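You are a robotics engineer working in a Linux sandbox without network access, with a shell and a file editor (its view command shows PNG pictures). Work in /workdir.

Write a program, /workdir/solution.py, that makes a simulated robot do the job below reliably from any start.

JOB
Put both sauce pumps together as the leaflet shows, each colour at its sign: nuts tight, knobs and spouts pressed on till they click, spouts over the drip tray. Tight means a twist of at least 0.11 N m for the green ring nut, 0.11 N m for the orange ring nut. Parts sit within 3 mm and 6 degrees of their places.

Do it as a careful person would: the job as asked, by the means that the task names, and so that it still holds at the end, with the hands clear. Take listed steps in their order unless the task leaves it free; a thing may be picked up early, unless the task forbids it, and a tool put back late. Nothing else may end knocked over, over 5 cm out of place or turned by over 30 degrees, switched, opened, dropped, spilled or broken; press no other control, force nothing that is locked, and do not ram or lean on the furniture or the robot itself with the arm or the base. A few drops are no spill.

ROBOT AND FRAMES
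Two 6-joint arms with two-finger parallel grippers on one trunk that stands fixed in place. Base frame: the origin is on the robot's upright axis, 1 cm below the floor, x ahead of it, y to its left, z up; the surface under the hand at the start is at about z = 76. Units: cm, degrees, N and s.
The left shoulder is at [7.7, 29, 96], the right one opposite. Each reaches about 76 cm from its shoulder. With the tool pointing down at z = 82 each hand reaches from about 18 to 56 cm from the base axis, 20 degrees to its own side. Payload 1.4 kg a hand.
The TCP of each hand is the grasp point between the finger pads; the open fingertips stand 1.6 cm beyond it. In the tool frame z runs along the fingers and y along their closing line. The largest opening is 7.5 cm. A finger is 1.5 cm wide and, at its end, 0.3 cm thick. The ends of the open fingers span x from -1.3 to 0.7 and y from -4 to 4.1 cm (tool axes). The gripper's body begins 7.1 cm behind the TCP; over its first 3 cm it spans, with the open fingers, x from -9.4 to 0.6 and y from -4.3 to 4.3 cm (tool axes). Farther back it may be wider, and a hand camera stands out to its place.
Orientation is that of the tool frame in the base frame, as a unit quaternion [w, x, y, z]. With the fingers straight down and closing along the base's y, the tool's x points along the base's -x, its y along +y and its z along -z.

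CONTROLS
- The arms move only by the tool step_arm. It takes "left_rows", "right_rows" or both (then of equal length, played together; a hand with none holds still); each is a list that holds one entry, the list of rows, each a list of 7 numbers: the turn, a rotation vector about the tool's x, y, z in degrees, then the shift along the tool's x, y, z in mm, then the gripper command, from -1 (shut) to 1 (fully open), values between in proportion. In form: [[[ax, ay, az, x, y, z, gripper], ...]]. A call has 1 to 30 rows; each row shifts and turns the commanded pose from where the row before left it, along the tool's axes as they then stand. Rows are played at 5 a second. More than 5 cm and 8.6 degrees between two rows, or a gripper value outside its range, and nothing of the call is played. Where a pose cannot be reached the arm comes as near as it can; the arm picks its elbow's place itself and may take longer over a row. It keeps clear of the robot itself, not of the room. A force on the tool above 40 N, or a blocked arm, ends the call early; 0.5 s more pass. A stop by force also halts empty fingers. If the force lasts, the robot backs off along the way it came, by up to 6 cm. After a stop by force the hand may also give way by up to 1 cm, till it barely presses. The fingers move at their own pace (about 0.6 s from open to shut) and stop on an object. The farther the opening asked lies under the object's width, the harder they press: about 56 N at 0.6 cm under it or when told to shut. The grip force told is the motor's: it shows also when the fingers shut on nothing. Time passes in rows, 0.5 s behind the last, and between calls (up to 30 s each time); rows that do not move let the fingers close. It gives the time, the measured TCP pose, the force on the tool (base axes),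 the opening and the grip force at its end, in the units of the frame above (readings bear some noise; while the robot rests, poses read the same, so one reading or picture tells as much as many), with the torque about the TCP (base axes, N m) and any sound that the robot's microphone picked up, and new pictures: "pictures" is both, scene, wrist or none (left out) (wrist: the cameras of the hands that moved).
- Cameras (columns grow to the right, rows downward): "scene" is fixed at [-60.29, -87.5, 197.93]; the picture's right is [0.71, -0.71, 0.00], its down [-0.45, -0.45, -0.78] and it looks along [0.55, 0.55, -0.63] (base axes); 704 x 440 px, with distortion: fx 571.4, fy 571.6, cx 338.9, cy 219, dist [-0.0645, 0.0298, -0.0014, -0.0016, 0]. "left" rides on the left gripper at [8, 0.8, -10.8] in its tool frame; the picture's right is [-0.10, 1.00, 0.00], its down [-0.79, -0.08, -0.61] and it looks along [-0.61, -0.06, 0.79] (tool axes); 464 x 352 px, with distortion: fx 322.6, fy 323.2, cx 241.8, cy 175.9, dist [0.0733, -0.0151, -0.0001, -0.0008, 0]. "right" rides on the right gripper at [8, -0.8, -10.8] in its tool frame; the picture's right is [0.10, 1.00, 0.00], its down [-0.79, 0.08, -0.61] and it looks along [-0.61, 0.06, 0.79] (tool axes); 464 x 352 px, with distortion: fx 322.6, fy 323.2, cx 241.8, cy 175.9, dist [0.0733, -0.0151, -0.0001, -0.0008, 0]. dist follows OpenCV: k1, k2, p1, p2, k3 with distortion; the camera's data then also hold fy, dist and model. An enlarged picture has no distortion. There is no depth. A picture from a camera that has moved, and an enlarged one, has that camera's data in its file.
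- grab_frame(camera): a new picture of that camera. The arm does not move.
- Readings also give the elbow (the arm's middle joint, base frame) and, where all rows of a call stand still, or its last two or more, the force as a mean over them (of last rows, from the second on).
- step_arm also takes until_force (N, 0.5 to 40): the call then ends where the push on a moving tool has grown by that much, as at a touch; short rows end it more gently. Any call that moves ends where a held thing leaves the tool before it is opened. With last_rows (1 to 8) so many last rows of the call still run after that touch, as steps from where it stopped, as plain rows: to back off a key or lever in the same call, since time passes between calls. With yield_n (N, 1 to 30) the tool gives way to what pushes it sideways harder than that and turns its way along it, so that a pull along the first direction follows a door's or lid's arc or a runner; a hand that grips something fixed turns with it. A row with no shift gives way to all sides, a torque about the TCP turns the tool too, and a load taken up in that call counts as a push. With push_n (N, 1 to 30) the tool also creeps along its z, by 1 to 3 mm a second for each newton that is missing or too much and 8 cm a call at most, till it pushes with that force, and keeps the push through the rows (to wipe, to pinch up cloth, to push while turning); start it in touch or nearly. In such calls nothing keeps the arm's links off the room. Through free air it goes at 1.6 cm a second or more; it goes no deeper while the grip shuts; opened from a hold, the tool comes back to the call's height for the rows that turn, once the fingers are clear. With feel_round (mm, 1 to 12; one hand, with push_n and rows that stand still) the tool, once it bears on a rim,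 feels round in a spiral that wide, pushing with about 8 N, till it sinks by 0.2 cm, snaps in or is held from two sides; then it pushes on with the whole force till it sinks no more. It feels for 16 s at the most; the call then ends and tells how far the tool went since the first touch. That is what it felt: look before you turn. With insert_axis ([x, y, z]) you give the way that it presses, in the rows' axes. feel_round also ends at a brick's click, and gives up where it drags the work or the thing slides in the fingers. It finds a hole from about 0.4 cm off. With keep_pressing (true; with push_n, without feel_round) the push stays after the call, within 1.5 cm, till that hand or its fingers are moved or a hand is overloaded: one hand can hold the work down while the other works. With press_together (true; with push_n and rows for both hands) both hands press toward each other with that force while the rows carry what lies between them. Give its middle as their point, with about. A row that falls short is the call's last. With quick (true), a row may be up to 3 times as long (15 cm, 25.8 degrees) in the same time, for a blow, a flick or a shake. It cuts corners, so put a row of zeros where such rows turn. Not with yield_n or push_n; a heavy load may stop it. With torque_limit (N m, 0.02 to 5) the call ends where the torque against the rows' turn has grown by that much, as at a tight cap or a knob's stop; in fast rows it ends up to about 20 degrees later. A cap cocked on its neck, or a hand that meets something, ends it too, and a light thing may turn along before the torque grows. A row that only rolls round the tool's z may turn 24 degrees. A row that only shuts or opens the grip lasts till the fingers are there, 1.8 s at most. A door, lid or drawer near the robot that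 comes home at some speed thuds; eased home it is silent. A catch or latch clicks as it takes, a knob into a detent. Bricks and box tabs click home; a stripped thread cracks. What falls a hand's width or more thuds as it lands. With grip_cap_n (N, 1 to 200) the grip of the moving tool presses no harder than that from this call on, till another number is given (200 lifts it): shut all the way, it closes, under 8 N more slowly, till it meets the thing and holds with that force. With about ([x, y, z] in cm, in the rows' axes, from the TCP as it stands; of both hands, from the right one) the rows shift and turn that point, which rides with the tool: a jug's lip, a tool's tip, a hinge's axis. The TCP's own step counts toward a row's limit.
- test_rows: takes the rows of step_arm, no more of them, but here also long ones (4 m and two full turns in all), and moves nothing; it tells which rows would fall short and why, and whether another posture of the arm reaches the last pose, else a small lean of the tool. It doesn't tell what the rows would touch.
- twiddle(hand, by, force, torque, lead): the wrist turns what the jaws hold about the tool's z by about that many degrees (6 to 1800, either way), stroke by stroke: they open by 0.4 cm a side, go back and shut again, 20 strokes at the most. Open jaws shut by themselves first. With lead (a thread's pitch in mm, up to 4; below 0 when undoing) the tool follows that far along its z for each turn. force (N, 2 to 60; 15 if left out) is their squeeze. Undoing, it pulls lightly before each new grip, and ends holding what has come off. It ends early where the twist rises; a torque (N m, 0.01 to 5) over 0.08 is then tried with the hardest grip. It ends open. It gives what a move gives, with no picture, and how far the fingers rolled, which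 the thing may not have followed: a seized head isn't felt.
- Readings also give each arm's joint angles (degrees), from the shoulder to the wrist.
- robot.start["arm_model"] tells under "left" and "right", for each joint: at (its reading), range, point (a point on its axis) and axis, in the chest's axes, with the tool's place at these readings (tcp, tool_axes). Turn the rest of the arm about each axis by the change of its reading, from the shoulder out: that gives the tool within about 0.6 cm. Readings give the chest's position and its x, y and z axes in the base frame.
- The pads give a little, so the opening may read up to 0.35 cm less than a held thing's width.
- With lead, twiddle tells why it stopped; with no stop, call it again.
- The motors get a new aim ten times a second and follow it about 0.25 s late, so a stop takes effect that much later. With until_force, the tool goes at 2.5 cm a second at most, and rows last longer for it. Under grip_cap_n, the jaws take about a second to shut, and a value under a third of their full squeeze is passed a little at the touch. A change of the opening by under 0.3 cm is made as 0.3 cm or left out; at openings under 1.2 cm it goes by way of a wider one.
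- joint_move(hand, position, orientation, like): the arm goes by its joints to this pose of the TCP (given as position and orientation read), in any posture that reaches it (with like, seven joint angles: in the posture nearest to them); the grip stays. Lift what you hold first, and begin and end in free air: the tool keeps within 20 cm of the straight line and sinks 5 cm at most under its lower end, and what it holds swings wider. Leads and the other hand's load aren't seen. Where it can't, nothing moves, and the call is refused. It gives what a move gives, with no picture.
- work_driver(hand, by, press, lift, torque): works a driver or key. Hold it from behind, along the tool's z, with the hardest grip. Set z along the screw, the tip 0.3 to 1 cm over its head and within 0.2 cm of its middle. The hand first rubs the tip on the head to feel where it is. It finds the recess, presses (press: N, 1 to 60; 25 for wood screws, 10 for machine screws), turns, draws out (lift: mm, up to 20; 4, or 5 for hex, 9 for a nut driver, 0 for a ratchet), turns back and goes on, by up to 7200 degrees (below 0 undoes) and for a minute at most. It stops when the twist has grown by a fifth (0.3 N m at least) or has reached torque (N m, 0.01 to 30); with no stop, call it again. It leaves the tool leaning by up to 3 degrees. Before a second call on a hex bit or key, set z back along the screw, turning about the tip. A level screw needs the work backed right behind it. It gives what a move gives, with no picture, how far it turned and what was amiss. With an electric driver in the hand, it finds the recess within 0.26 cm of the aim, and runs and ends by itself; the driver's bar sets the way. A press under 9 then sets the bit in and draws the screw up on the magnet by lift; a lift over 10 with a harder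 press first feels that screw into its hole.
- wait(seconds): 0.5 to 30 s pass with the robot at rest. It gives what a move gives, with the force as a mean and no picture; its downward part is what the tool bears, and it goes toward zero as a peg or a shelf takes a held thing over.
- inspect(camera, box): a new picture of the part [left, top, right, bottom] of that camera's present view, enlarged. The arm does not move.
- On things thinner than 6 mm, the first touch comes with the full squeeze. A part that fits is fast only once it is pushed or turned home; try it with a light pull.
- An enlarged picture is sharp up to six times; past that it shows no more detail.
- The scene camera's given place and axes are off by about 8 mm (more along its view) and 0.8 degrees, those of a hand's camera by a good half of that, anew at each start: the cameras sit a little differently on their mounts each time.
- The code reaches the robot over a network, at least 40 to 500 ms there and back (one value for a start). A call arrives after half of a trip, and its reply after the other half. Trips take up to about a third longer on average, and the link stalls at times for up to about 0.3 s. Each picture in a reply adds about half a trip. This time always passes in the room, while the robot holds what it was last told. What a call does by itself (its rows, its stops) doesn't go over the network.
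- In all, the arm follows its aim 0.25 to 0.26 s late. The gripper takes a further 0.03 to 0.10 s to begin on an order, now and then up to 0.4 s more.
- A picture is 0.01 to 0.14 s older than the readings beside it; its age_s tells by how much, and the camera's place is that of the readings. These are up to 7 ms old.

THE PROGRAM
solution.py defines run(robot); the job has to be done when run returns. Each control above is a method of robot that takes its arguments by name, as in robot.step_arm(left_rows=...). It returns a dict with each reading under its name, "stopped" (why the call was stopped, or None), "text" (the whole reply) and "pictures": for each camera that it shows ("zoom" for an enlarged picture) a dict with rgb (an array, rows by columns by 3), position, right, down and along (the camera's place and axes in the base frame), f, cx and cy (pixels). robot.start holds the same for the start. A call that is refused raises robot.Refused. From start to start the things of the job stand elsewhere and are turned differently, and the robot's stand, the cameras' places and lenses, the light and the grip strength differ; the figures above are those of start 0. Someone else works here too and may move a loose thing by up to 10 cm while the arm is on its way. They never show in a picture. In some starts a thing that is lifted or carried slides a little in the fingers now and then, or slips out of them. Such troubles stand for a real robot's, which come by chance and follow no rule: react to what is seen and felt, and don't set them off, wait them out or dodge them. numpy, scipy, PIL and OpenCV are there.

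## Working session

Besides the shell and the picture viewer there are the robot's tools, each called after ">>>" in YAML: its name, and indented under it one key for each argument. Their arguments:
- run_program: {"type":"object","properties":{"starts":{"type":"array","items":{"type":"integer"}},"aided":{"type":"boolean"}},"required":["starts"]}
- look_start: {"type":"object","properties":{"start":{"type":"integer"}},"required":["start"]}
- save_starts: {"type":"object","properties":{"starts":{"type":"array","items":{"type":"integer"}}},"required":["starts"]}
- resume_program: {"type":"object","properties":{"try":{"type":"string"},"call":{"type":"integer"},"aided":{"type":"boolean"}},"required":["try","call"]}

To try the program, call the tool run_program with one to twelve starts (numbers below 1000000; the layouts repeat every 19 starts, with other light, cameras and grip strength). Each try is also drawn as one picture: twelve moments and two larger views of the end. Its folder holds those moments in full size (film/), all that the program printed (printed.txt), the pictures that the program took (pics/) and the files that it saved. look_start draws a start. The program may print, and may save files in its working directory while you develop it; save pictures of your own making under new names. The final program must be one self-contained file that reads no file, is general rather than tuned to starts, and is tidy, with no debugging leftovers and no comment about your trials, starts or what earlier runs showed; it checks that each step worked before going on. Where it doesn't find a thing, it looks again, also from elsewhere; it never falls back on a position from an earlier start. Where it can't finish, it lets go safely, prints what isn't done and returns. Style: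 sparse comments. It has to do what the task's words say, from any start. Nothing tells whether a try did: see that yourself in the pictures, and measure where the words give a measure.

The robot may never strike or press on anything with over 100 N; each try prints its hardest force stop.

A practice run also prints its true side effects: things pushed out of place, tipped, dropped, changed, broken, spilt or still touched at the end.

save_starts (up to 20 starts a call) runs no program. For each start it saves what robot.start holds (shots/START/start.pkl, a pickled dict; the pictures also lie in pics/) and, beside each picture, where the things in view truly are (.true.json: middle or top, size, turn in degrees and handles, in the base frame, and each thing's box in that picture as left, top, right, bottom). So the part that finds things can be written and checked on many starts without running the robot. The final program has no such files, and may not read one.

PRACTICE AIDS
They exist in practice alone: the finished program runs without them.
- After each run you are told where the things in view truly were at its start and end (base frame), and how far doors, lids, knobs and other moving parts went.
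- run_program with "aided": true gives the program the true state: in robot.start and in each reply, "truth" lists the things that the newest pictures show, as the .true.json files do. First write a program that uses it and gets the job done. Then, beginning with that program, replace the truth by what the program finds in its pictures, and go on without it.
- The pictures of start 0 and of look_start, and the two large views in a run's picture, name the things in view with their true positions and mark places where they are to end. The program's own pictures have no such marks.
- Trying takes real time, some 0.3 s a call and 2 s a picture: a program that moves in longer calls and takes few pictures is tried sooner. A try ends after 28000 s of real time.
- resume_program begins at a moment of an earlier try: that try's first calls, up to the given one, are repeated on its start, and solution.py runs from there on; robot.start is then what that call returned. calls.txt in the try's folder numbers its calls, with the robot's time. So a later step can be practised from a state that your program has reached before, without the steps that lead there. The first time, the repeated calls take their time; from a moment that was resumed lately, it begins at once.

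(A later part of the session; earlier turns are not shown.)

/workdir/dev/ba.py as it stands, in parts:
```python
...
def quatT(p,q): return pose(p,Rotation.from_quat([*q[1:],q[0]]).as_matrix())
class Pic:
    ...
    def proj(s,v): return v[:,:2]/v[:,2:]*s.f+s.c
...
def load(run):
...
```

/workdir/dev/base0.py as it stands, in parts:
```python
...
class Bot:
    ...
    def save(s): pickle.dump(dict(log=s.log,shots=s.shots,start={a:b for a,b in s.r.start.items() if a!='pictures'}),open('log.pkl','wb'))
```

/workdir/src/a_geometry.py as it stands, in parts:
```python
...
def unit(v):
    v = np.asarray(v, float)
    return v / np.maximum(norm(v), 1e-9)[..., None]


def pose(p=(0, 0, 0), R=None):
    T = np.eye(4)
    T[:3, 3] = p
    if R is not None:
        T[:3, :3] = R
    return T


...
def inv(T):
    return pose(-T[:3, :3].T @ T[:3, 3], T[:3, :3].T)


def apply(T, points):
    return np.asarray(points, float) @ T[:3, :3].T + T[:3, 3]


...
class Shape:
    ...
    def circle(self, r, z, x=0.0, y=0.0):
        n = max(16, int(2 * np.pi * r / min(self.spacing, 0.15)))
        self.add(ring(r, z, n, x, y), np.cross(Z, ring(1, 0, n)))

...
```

View /tmp/m.png

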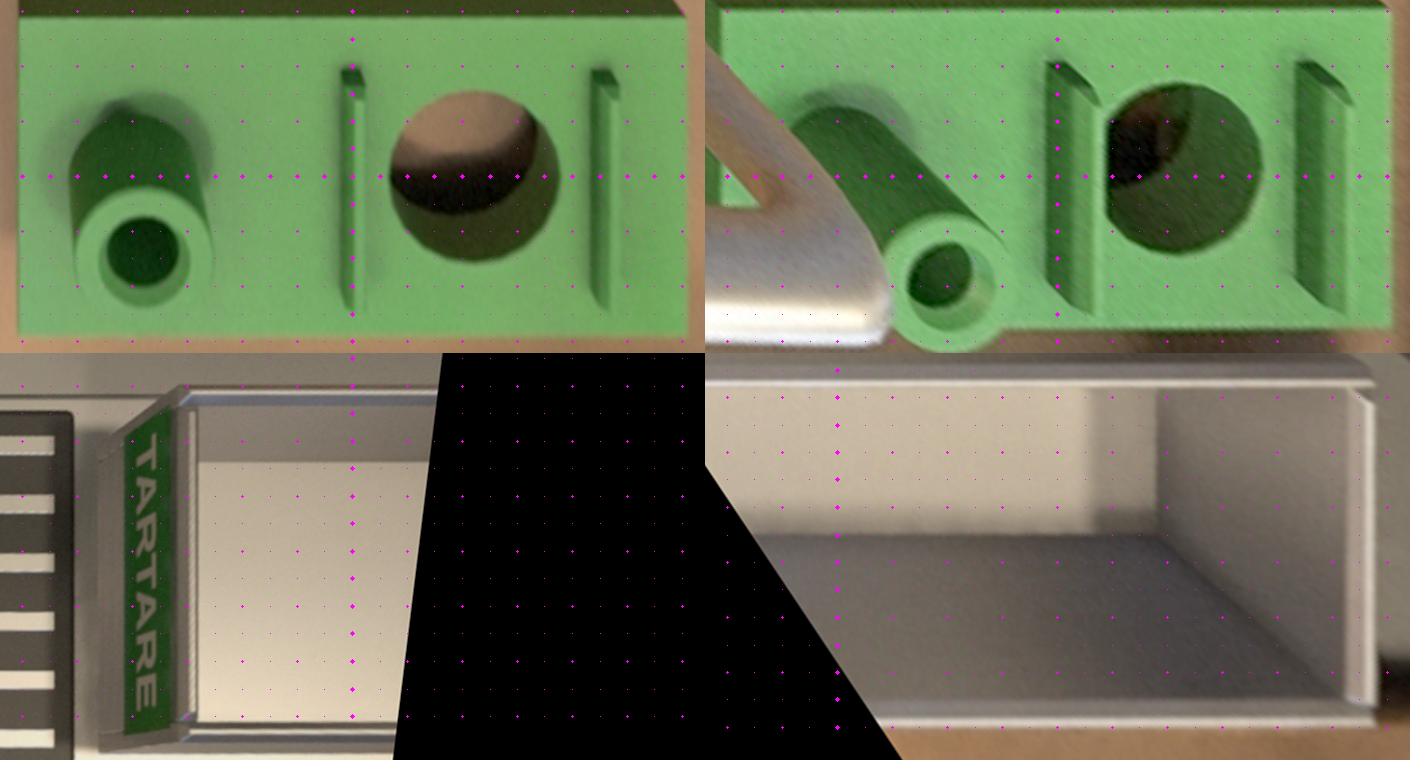

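```bash
cd /workdir && cat > /tmp/r5.py <<'E'
exec(open('/workdir/dev/ba.py').read())
L=pickle.load(open('/workdir/runs/003_start1/log.pkl','rb'))
sh={s['tag']:s for s in L['shots']}
def bp(tag,off,pts,axis=1,val=0):
    s=sh[tag];d=s['pic'];C=pose(d['position'],np.array([d['right'],d['down'],d['along']]).T); T=quatT(s['state']['left_position'],s['state']['left_orientation']); M=inv(T)@C
    for u in pts:
        r=M[:3,:3]@[(u[0]-off[0]-d['cx'])/d['f'],(u[1]-off[1]-d['cy'])/d['f'],1]; o=M[:3,3]; print(o+r*(val-o[axis])/r[axis],end=' ')
    print()
bp('grip5',(704,884),[(974,1323),(940,1323),(841,1218),(815,1194),(780,1173),(726,1153),(979,1124),(1187,953),(1213,992),(1189,1027),(1146,985),(930,968),(930,990),(783,1000),(924,1000),(731,1014)])
bp('grip4',(0,884),[(254,1325),(260,1325),(238,1235),(277,1235),(212,1170),(303,1170),(199,1125),(318,1130),(153,1080),(349,1080),(250,1140),(262,1140),(255,1206)],0,0.5)
bp('grip3',(704,442),[(911,530),(975,530),(807,680),(1118,692)],0,4)
bp('grip2',(0,442),[(68,480),(97,500),(241,500)],0,-4.4)
G,objs,cams,fs=pickle.load(open('/workdir/dev/ba2.pkl','rb'))
print({k:round(float(v),2) for k,v in G.items() if k[0] in 'nckot'})
L,V=load('/workdir/runs/004_start1')
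rd=lambda run,i:Pic(np.array(Image.open(f'/workdir/runs/{run}/pics/{i:03d}_zoom.png')),json.load(open(f'/workdir/runs/{run}/pics/{i:03d}_zoom.json')))
def side(pic,C,T,S=100):
    e=apply(inv(T),C[:3,3]); a=unit(np.cross(Z,e)); print('az',np.degrees(np.arctan2(e[1],e[0])),'el',np.degrees(np.arcsin(unit(e-2*Z)[2])))
    xs,zs=np.meshgrid(np.arange(-1.6,1.6,1/S),np.arange(5.5,-1,-1/S)); P=np.outer(xs.ravel(),a)+np.outer(zs.ravel(),Z)
    u=pic.proj(apply(inv(C)@T,P)).reshape(*xs.shape,2).astype(np.float32); im=cv2.remap(pic.rgb,u,None,cv2.INTER_CUBIC)
    for x in(-1,0,1):
        for z in np.arange(0,4.1,.5): cv2.circle(im,(int((x+1.6)*S),int((5.5-z)*S)),2,(255,0,255),-1)
    return im
T=objs['springL'][1]
ims=[side(rd('002_start1',9),cams['sc'],T),side(V['34l']['pics'][1],cams['34l'],T),side(V['33l']['pics'][1],cams['33l'],T),side(rd('002_start1',8),cams['sc'],objs['pistonL'][1])]
Image.fromarray(np.hstack(ims)).save('/tmp/m.png')
# leaflet stand
d=pickle.load(open('/workdir/shots/1/start.pkl','rb'))['pictures']['scene']; M=inv(objs['station'][1])@cams['sc']
def ray(u): return M[:3,3],M[:3,:3]@[(u[0]-d['cx'])/d['f'],(u[1]-d['cy'])/d['f'],1]
o,r=ray((123,287)); p=o-r*o[2]/r[2]; print('foot',p)
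for u in[(170,218),(95,205),(166,208),(104,21)]: o,r=ray(u); print(o+r*(p[1]+1-o[1])/r[1])
E
python3 /tmp/r5.py
```

```text
[0.52 0.   0.94] [-0.9   0.    0.93] [-4.9   0.   -3.43] [-5.93  0.   -4.41] [-7.33  0.   -5.27] [-9.49  0.   -6.09] [ 0.78  0.   -7.17] [  9.     0.   -13.69] [ 10.06   0.   -12.21] [  9.15   0.   -10.88] [  7.41   0.   -12.5 ] [ -1.11   0.   -13.2 ] [ -1.12   0.   -12.37] [ -6.95   0.   -12.04] [ -1.36   0.   -11.99] [ -9.04   0.   -11.52] 
[0.5  0.28 0.88] [0.5  0.04 0.88] [ 0.5   0.87 -2.81] [ 0.5  -0.71 -2.78] [ 0.5   1.87 -5.43] [ 0.5  -1.79 -5.37] [ 0.5   2.35 -7.2 ] [ 0.5  -2.4  -6.93] [ 0.5   4.12 -8.97] [ 0.5  -3.65 -8.86] [ 0.5   0.32 -6.58] [ 0.5  -0.15 -6.57] [ 0.5   0.17 -3.97] 
[  4.     1.95 -12.87] [  4.    -0.41 -12.85] [ 4.    5.97 -7.52] [ 4.   -5.78 -6.89] 
[ -4.4   -8.03 -15.23] [ -4.4   -5.38 -14.29] [ -4.4    5.92 -13.7 ] 
{'n_r': 1.95, 'n_z0': 0.09, 'c_z0': 0.09, 'k_z0': 0.24, 't_z0': 0.09, 'n_zi': 1.73, 'c_zi': 1.67, 'n_z': 1.64, 'n_ri': 0.53, 'c_r': 1.1, 'c_ri': 0.62, 'c_z': 1.63, 'k_r': 1.69, 'k_z': 1.94, 'k_top': 2.4, 'o_r': 0.58, 'o_z': 5.6, 'o_l': 5.0, 'o_b': 1.08, 'o_nr': 0.69, 'o_nz1': 4.62, 'o_nz0': 3.17, 'o_nzm': 3.76, 'o_nr0': 0.42, 't_x0': -13.98, 't_x1': 20.72, 't_y0': -11.24, 't_y1': 13.66, 't_z': 0.86, 't_br': 1.99, 't_bi': 1.64, 't_bz': 1.22, 't_by': -6.8, 't_pr': 1.59, 't_pi': 1.21, 't_pz': 1.02, 't_ox': 2.49, 't_oy': 10.4, 't_or': 1.01, 't_oz': 2.39, 't_ax': -8.99, 't_ay': -7.3, 't_ar': 1.03, 't_ai': 0.71, 't_az': 0.33}
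az 118.50630523975688 el 25.88696413893879
az -107.67193249931749 el 35.51847178682146
az 107.93014966486123 el 41.480006198835916
az 125.61940018580566 el 24.82141754734935
foot [30.52 21.23  0.  ]
[16.72 22.23 14.07]
[34.06 22.23 13.97]
[17.39 22.23 15.52]
[27.09 22.23 42.17]
```

View /tmp/m.png

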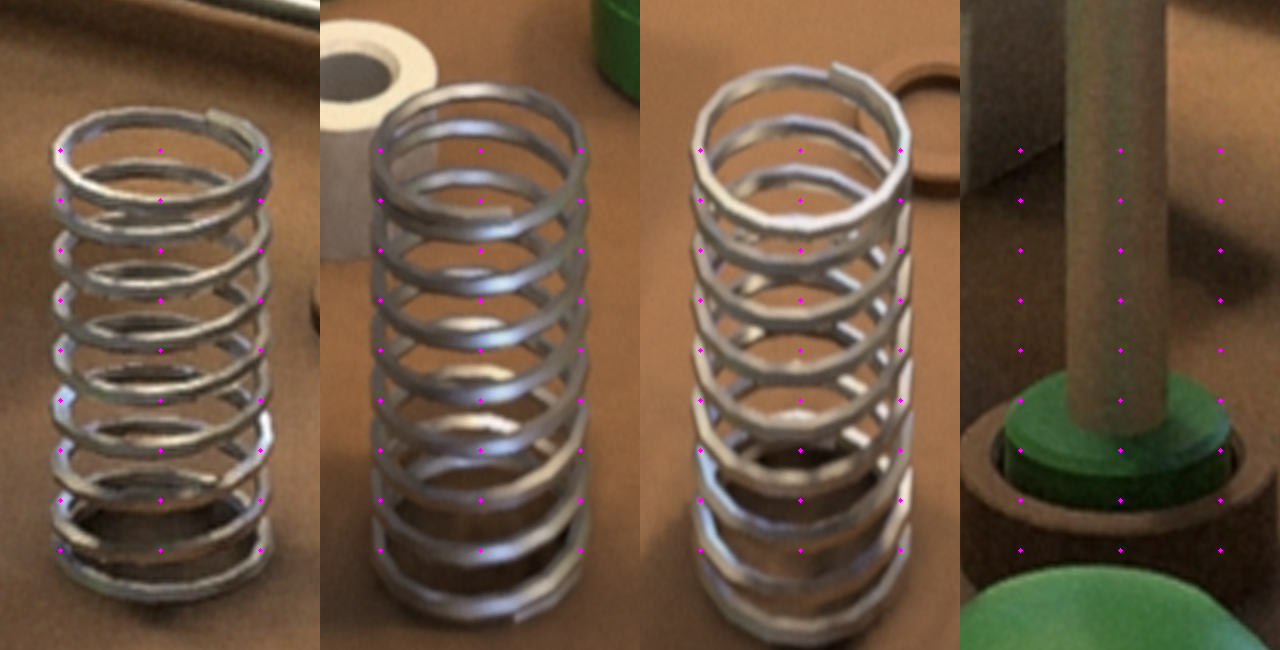

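```bash
cd /workdir && ls -la . src dev runs && cat src/a_geometry.py && cat src/c_kin.py
```

```text
.:
total 56
drwxr-xr-x  8 agent agent  4096 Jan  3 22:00 .
drwxr-xr-x 22 root  root   4096 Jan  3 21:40 ..
drwxr-xr-x  2 agent agent  4096 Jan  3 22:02 dev
-rw-r--r--  1 agent agent   700 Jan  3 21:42 mont.py
drwxr-xr-x  2 agent agent  4096 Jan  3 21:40 pics
drwxr-xr-x  8 agent agent  4096 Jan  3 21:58 runs
drwxr-xr-x 10 agent agent  4096 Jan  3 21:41 shots
-rw-r--r--  1 agent agent 14870 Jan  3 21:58 solution.py
drwxr-xr-x  2 agent agent  4096 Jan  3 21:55 src
drwxr-xr-x  3 agent agent  4096 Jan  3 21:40 start0

dev:
total 72
drwxr-xr-x 2 agent agent  4096 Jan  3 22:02 .
drwxr-xr-x 8 agent agent  4096 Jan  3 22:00 ..
-rw-r--r-- 1 agent agent  1607 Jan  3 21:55 armfit.py
-rw-r--r-- 1 agent agent  9148 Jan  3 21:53 ba.py
-rw-r--r-- 1 agent agent 15082 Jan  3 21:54 ba1.pkl
-rw-r--r-- 1 agent agent 16200 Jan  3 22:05 ba2.pkl
-rw-r--r-- 1 agent agent  2602 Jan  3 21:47 base0.py
-rw-r--r-- 1 agent agent  1356 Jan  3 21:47 kin0.py
-rw-r--r-- 1 agent agent  5935 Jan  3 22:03 shapes_fit.py

runs:
total 32
drwxr-xr-x 8 agent agent 4096 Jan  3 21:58 .
drwxr-xr-x 8 agent agent 4096 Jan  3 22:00 ..
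drwxr-xr-x 4 agent agent 4096 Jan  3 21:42 002_start1
drwxr-xr-x 4 agent agent 4096 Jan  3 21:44 003_start1
drwxr-xr-x 4 agent agent 4096 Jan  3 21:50 004_start1
drwxr-xr-x 4 agent agent 4096 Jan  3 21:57 005_start1
drwxr-xr-x 4 agent agent 4096 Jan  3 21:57 005_start2
drwxr-xr-x 4 agent agent 4096 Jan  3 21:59 006_start1

src:
total 20
drwxr-xr-x 2 agent agent 4096 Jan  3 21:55 .
drwxr-xr-x 8 agent agent 4096 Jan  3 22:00 ..
-rw-r--r-- 1 agent agent 6613 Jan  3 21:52 a_geometry.py
-rw-r--r-- 1 agent agent 2614 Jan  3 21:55 c_kin.py
import cv2
import numpy as np
from scipy.spatial import ConvexHull
from scipy.spatial.transform import Rotation

X, Y, Z = np.eye(3)
SIDE = {"left": 1, "right": -1}
COLOUR = {"left": "green", "right": "orange"}


# ---------------------------------------------------------------- poses (4 x 4, cm)

def norm(v):
    return np.linalg.norm(v, axis=-1)


def unit(v):
    v = np.asarray(v, float)
    return v / np.maximum(norm(v), 1e-9)[..., None]


def pose(p=(0, 0, 0), R=None):
    T = np.eye(4)
    T[:3, 3] = p
    if R is not None:
        T[:3, :3] = R
    return T


def shift(x=0.0, y=0.0, z=0.0):
    return pose((x, y, z))


def exp_rot(w):
    return cv2.Rodrigues(np.array(w, float))[0]


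def log_rot(R):
    return Rotation.from_matrix(R).as_rotvec()


def turn(axis, degrees):
    return pose(R=exp_rot(np.radians(degrees) * axis))


def inv(T):
    return pose(-T[:3, :3].T @ T[:3, 3], T[:3, :3].T)


def apply(T, points):
    return np.asarray(points, float) @ T[:3, :3].T + T[:3, 3]


def nudged(T, d):
    """T shifted by d[:3] and turned by d[3:] (radians), in its own axes."""
    return T @ pose(d[:3], exp_rot(d[3:]))


def between(A, B):
    D = inv(A) @ B
    return np.r_[D[:3, 3], log_rot(D[:3, :3])]


def yaw_of(T):
    return np.degrees(np.arctan2(T[1, 0], T[0, 0]))


def tilt_of(T):
    return np.degrees(np.arccos(np.clip(T[2, 2], -1, 1)))


def wrap(angle, period=360.0):
    return (angle + period / 2) % period - period / 2


def ring(r, z, n, x=0.0, y=0.0):
    a = 2 * np.pi * (np.arange(n) + 0.5) / n
    return np.c_[x + r * np.cos(a), y + r * np.sin(a), np.full(n, z)]


def corners(x0, x1, y0, y1, z):
    return np.array([[x0, y0, z], [x1, y0, z], [x1, y1, z], [x0, y1, z]], float)


class Solid:
    """A convex body, kept as the planes of its faces."""

    def __init__(self, points):
        self.points = np.array(points, float)
        self.planes = np.unique(ConvexHull(self.points).equations.round(5), axis=0)
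        self.centre = (self.points.min(0) + self.points.max(0)) / 2
        self.radius = norm(self.points - self.centre).max()

    def distance(self, points):
        return (points @ self.planes[:, :3].T + self.planes[:, 3]).max(-1)

    def hides(self, eye, points, grow):
        hidden = np.zeros(len(points), bool)
        rays = points - eye
        near = norm(np.cross(unit(rays), self.centre - eye)) < self.radius + abs(grow)
        if near.any():
            height = self.planes[:, :3] @ eye + self.planes[:, 3] - grow
            rate = rays[near] @ self.planes[:, :3].T + 1e-12
            t = -height / rate
            enter = np.where(rate < 0, t, 0).max(1)
            leave = np.where(rate > 0, t, 1).min(1)
            hidden[near] = np.maximum(enter, 0) < np.minimum(leave, 1)
        return hidden


class Shape:
    """Edges to match in pictures, and solids for hiding and clearance."""

    def __init__(self, spacing=0.15):
        self.spacing = spacing
        self.samples = np.zeros((0, 10))
        self.solids = []
        self.paint = np.zeros((0, 3))
        self.curves = 0

    def add(self, points, along, radius=0.0, slope=0.0, side=0.0):
        rows = np.zeros((len(points), 10))
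        rows[:, :3], rows[:, 3:6] = points, unit(along)
        rows[:, 6], rows[:, 7], rows[:, 8], rows[:, 9] = radius, slope, side, self.curves
        self.samples = np.r_[self.samples, rows]
        self.curves += 1

    def spread(self, a, b, trim):
        a, b = np.array(a, float), np.array(b, float)
        end = unit(b - a) * trim
        return np.linspace(a + end, b - end, max(2, int(norm(b - a) / self.spacing)))

    def line(self, a, b, trim=0.15):
        self.add(self.spread(a, b, trim), np.subtract(b, a))

    def frame(self, x0, x1, y0, y1, z, trim=0.15):
        c = corners(x0, x1, y0, y1, z)
        for i in range(4):
            self.line(c[i - 1], c[i], trim)

    def posts(self, x0, x1, y0, y1, z0, z1, trim=0.12):
        for a, b in zip(corners(x0, x1, y0, y1, z0), corners(x0, x1, y0, y1, z1)):
            self.line(a, b, trim)

    def circle(self, r, z, x=0.0, y=0.0):
        n = max(16, int(2 * np.pi * r / min(self.spacing, 0.15)))
        self.add(ring(r, z, n, x, y), np.cross(Z, ring(1, 0, n)))

    def limbs(self, centres, along, radius, slope=0.0):
        for side in (1, -1):
            self.add(centres, along, radius, slope, side)

    def box(self, x0, x1, y0, y1, z0, z1):
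        self.solids.append(Solid(np.r_[corners(x0, x1, y0, y1, z0), corners(x0, x1, y0, y1, z1)]))

    def walls(self, x0, x1, y0, y1, z0, z1, thick):
        self.box(x0, x0 + thick, y0, y1, z0, z1)
        self.box(x1 - thick, x1, y0, y1, z0, z1)
        self.box(x0, x1, y0, y0 + thick, z0, z1)
        self.box(x0, x1, y1 - thick, y1, z0, z1)

    def cone(self, r0, z0, r1, z1, x=0.0, y=0.0, outline=True):
        self.solids.append(Solid(np.r_[ring(r0, z0, 16, x, y), ring(r1, z1, 16, x, y)]))
        if outline:
            centres = self.spread((x, y, z0), (x, y, z1), 0.1)
            radii = np.interp(centres[:, 2], [z0, z1], [r0, r1])
            self.limbs(centres, Z, radii, (r0 - r1) / (z1 - z0))

    def cylinder(self, r, z0, z1, x=0.0, y=0.0, outline=True):
        self.cone(r, z0, r, z1, x, y, outline)

    def edges(self, eye):
        """Points, tangents and a mask of the edges that exist as seen from eye."""
        s = self.samples
        points, along, radius, slope, side = s[:, :3], s[:, 3:6], s[:, 6:7], s[:, 7:8], s[:, 8:9]
        height = ((eye - points) * along).sum(1, keepdims=True)
        out = eye - points - height * along
        cos = (radius - slope * height) / np.maximum(norm(out), 1e-6)[:, None]
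        real = np.abs(cos[:, 0]) < 0.98
        cos = np.clip(cos, -1, 1)
        normal = cos * unit(out) + side * np.sqrt(1 - cos ** 2) * np.cross(along, unit(out))
        return points + radius * normal, unit(along - slope * normal), real


class Sphere(Shape):
    def __init__(self, radius):
        super().__init__()
        self.radius = radius
        self.circle(radius, 0)
        levels = np.radians([-70, -35, 0, 35, 70])
        self.solids.append(Solid(np.vstack([ring(radius * np.cos(a), radius * (1 + np.sin(a)), 8) for a in levels])))

    def edges(self, eye):
        view = eye - self.radius * Z
        sin = self.radius / norm(view)
        u = unit(np.cross(view, [0.3, 0.9, -0.3]))
        axes = np.array([u, np.cross(unit(view), u), unit(view)])
        points = self.radius * (Z + sin * unit(view)) + np.sqrt(1 - sin ** 2) * self.samples[:, :3] @ axes
        return points, self.samples[:, 3:6] @ axes, np.ones(len(points), bool)


# ---------------------------------------------------------------- arm kinematics

UPPER_ARM, FOREARM, WRIST, SHOULDER_OUT = 26.4, (24.5, 6.0), 7.4, 2.0
FLANGE = pose((16.63, 0, -4.4), [[0, 0, 1], [0, 1, 0], [-1, 0, 0]])
JOINT_AXES = np.array([Z, Y, Y, Y, Z, X])
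LINKS = np.array([[0, 0, 0], [SHOULDER_OUT, 0, 0], [0, 0, UPPER_ARM], [FOREARM[0], 0, FOREARM[1]], [WRIST, 0, 0], [0, 0, 0]])
JOINT_RANGE = np.radians([[-120, 120], [-80, 112], [-68, 80], [-88, 88], [-80, 80], [-118, 118]])
FINGERS_DOWN = turn(Y, 180)


def tool_pose(p, yaw, lean):
    """The tool at p, its fingers leaning forward from straight down."""
    return pose(p) @ turn(Z, yaw) @ turn(Y, -lean) @ FINGERS_DOWN


class Kinematics:
    def __init__(self, start, hand):
        points = np.array(start["arm_model"][hand]["point"])
        self.shoulder = np.r_[points[0, :2], points[1, 2]] + np.round(start["chest position"], 1)

    def frames(self, q):
        frames = [pose(self.shoulder)]
        for link, axis, angle in zip(LINKS, JOINT_AXES, q):
            frames.append(frames[-1] @ pose(link, exp_rot(axis * angle)))
        return frames[1:]

    def tool(self, q):
        return self.frames(q)[-1] @ FLANGE

    def jacobian(self, q, T):
        """How a frame T that rides on the hand moves, in its own axes, with each joint."""
        frames = np.array(self.frames(q))
        axes = np.einsum("nij,nj->ni", frames[:, :3, :3], JOINT_AXES)
        return np.c_[np.cross(axes, T[:3, 3] - frames[:, :3, 3]) @ T[:3, :3], axes @ T[:3, :3]].T

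    def joints(self, T):
        """Joint angles for a tool pose; out of reach, the arm comes out stretched."""
        W = T @ inv(FLANGE)
        x, y, z = W[:3, 3] - self.shoulder
        heading = np.arctan2(y, x)
        M = exp_rot(-heading * Z) @ W[:3, :3]
        pitch = np.arctan2(-M[2, 0], M[0, 0])
        r, z = np.hypot(x, y) - SHOULDER_OUT - WRIST * np.cos(pitch), z + WRIST * np.sin(pitch)
        fore = np.hypot(*FOREARM)
        bend = np.arccos(np.clip((r * r + z * z - UPPER_ARM ** 2 - fore ** 2) / (2 * UPPER_ARM * fore), -1, 1))
        shoulder = np.arctan2(r, z) - np.arctan2(fore * np.sin(bend), UPPER_ARM + fore * np.cos(bend))
        elbow = bend - np.arctan2(*FOREARM)
        return np.array([heading, shoulder, elbow, pitch - shoulder - elbow,
                         np.arcsin(np.clip(M[1, 0], -1, 1)), np.arctan2(-M[1, 2], M[1, 1])])

    def margin(self, T):
        """Degrees left to the nearest end of a joint's useful range."""
        q = self.joints(T)
        return np.degrees(np.minimum(q - JOINT_RANGE[:, 0], JOINT_RANGE[:, 1] - q).min())
```

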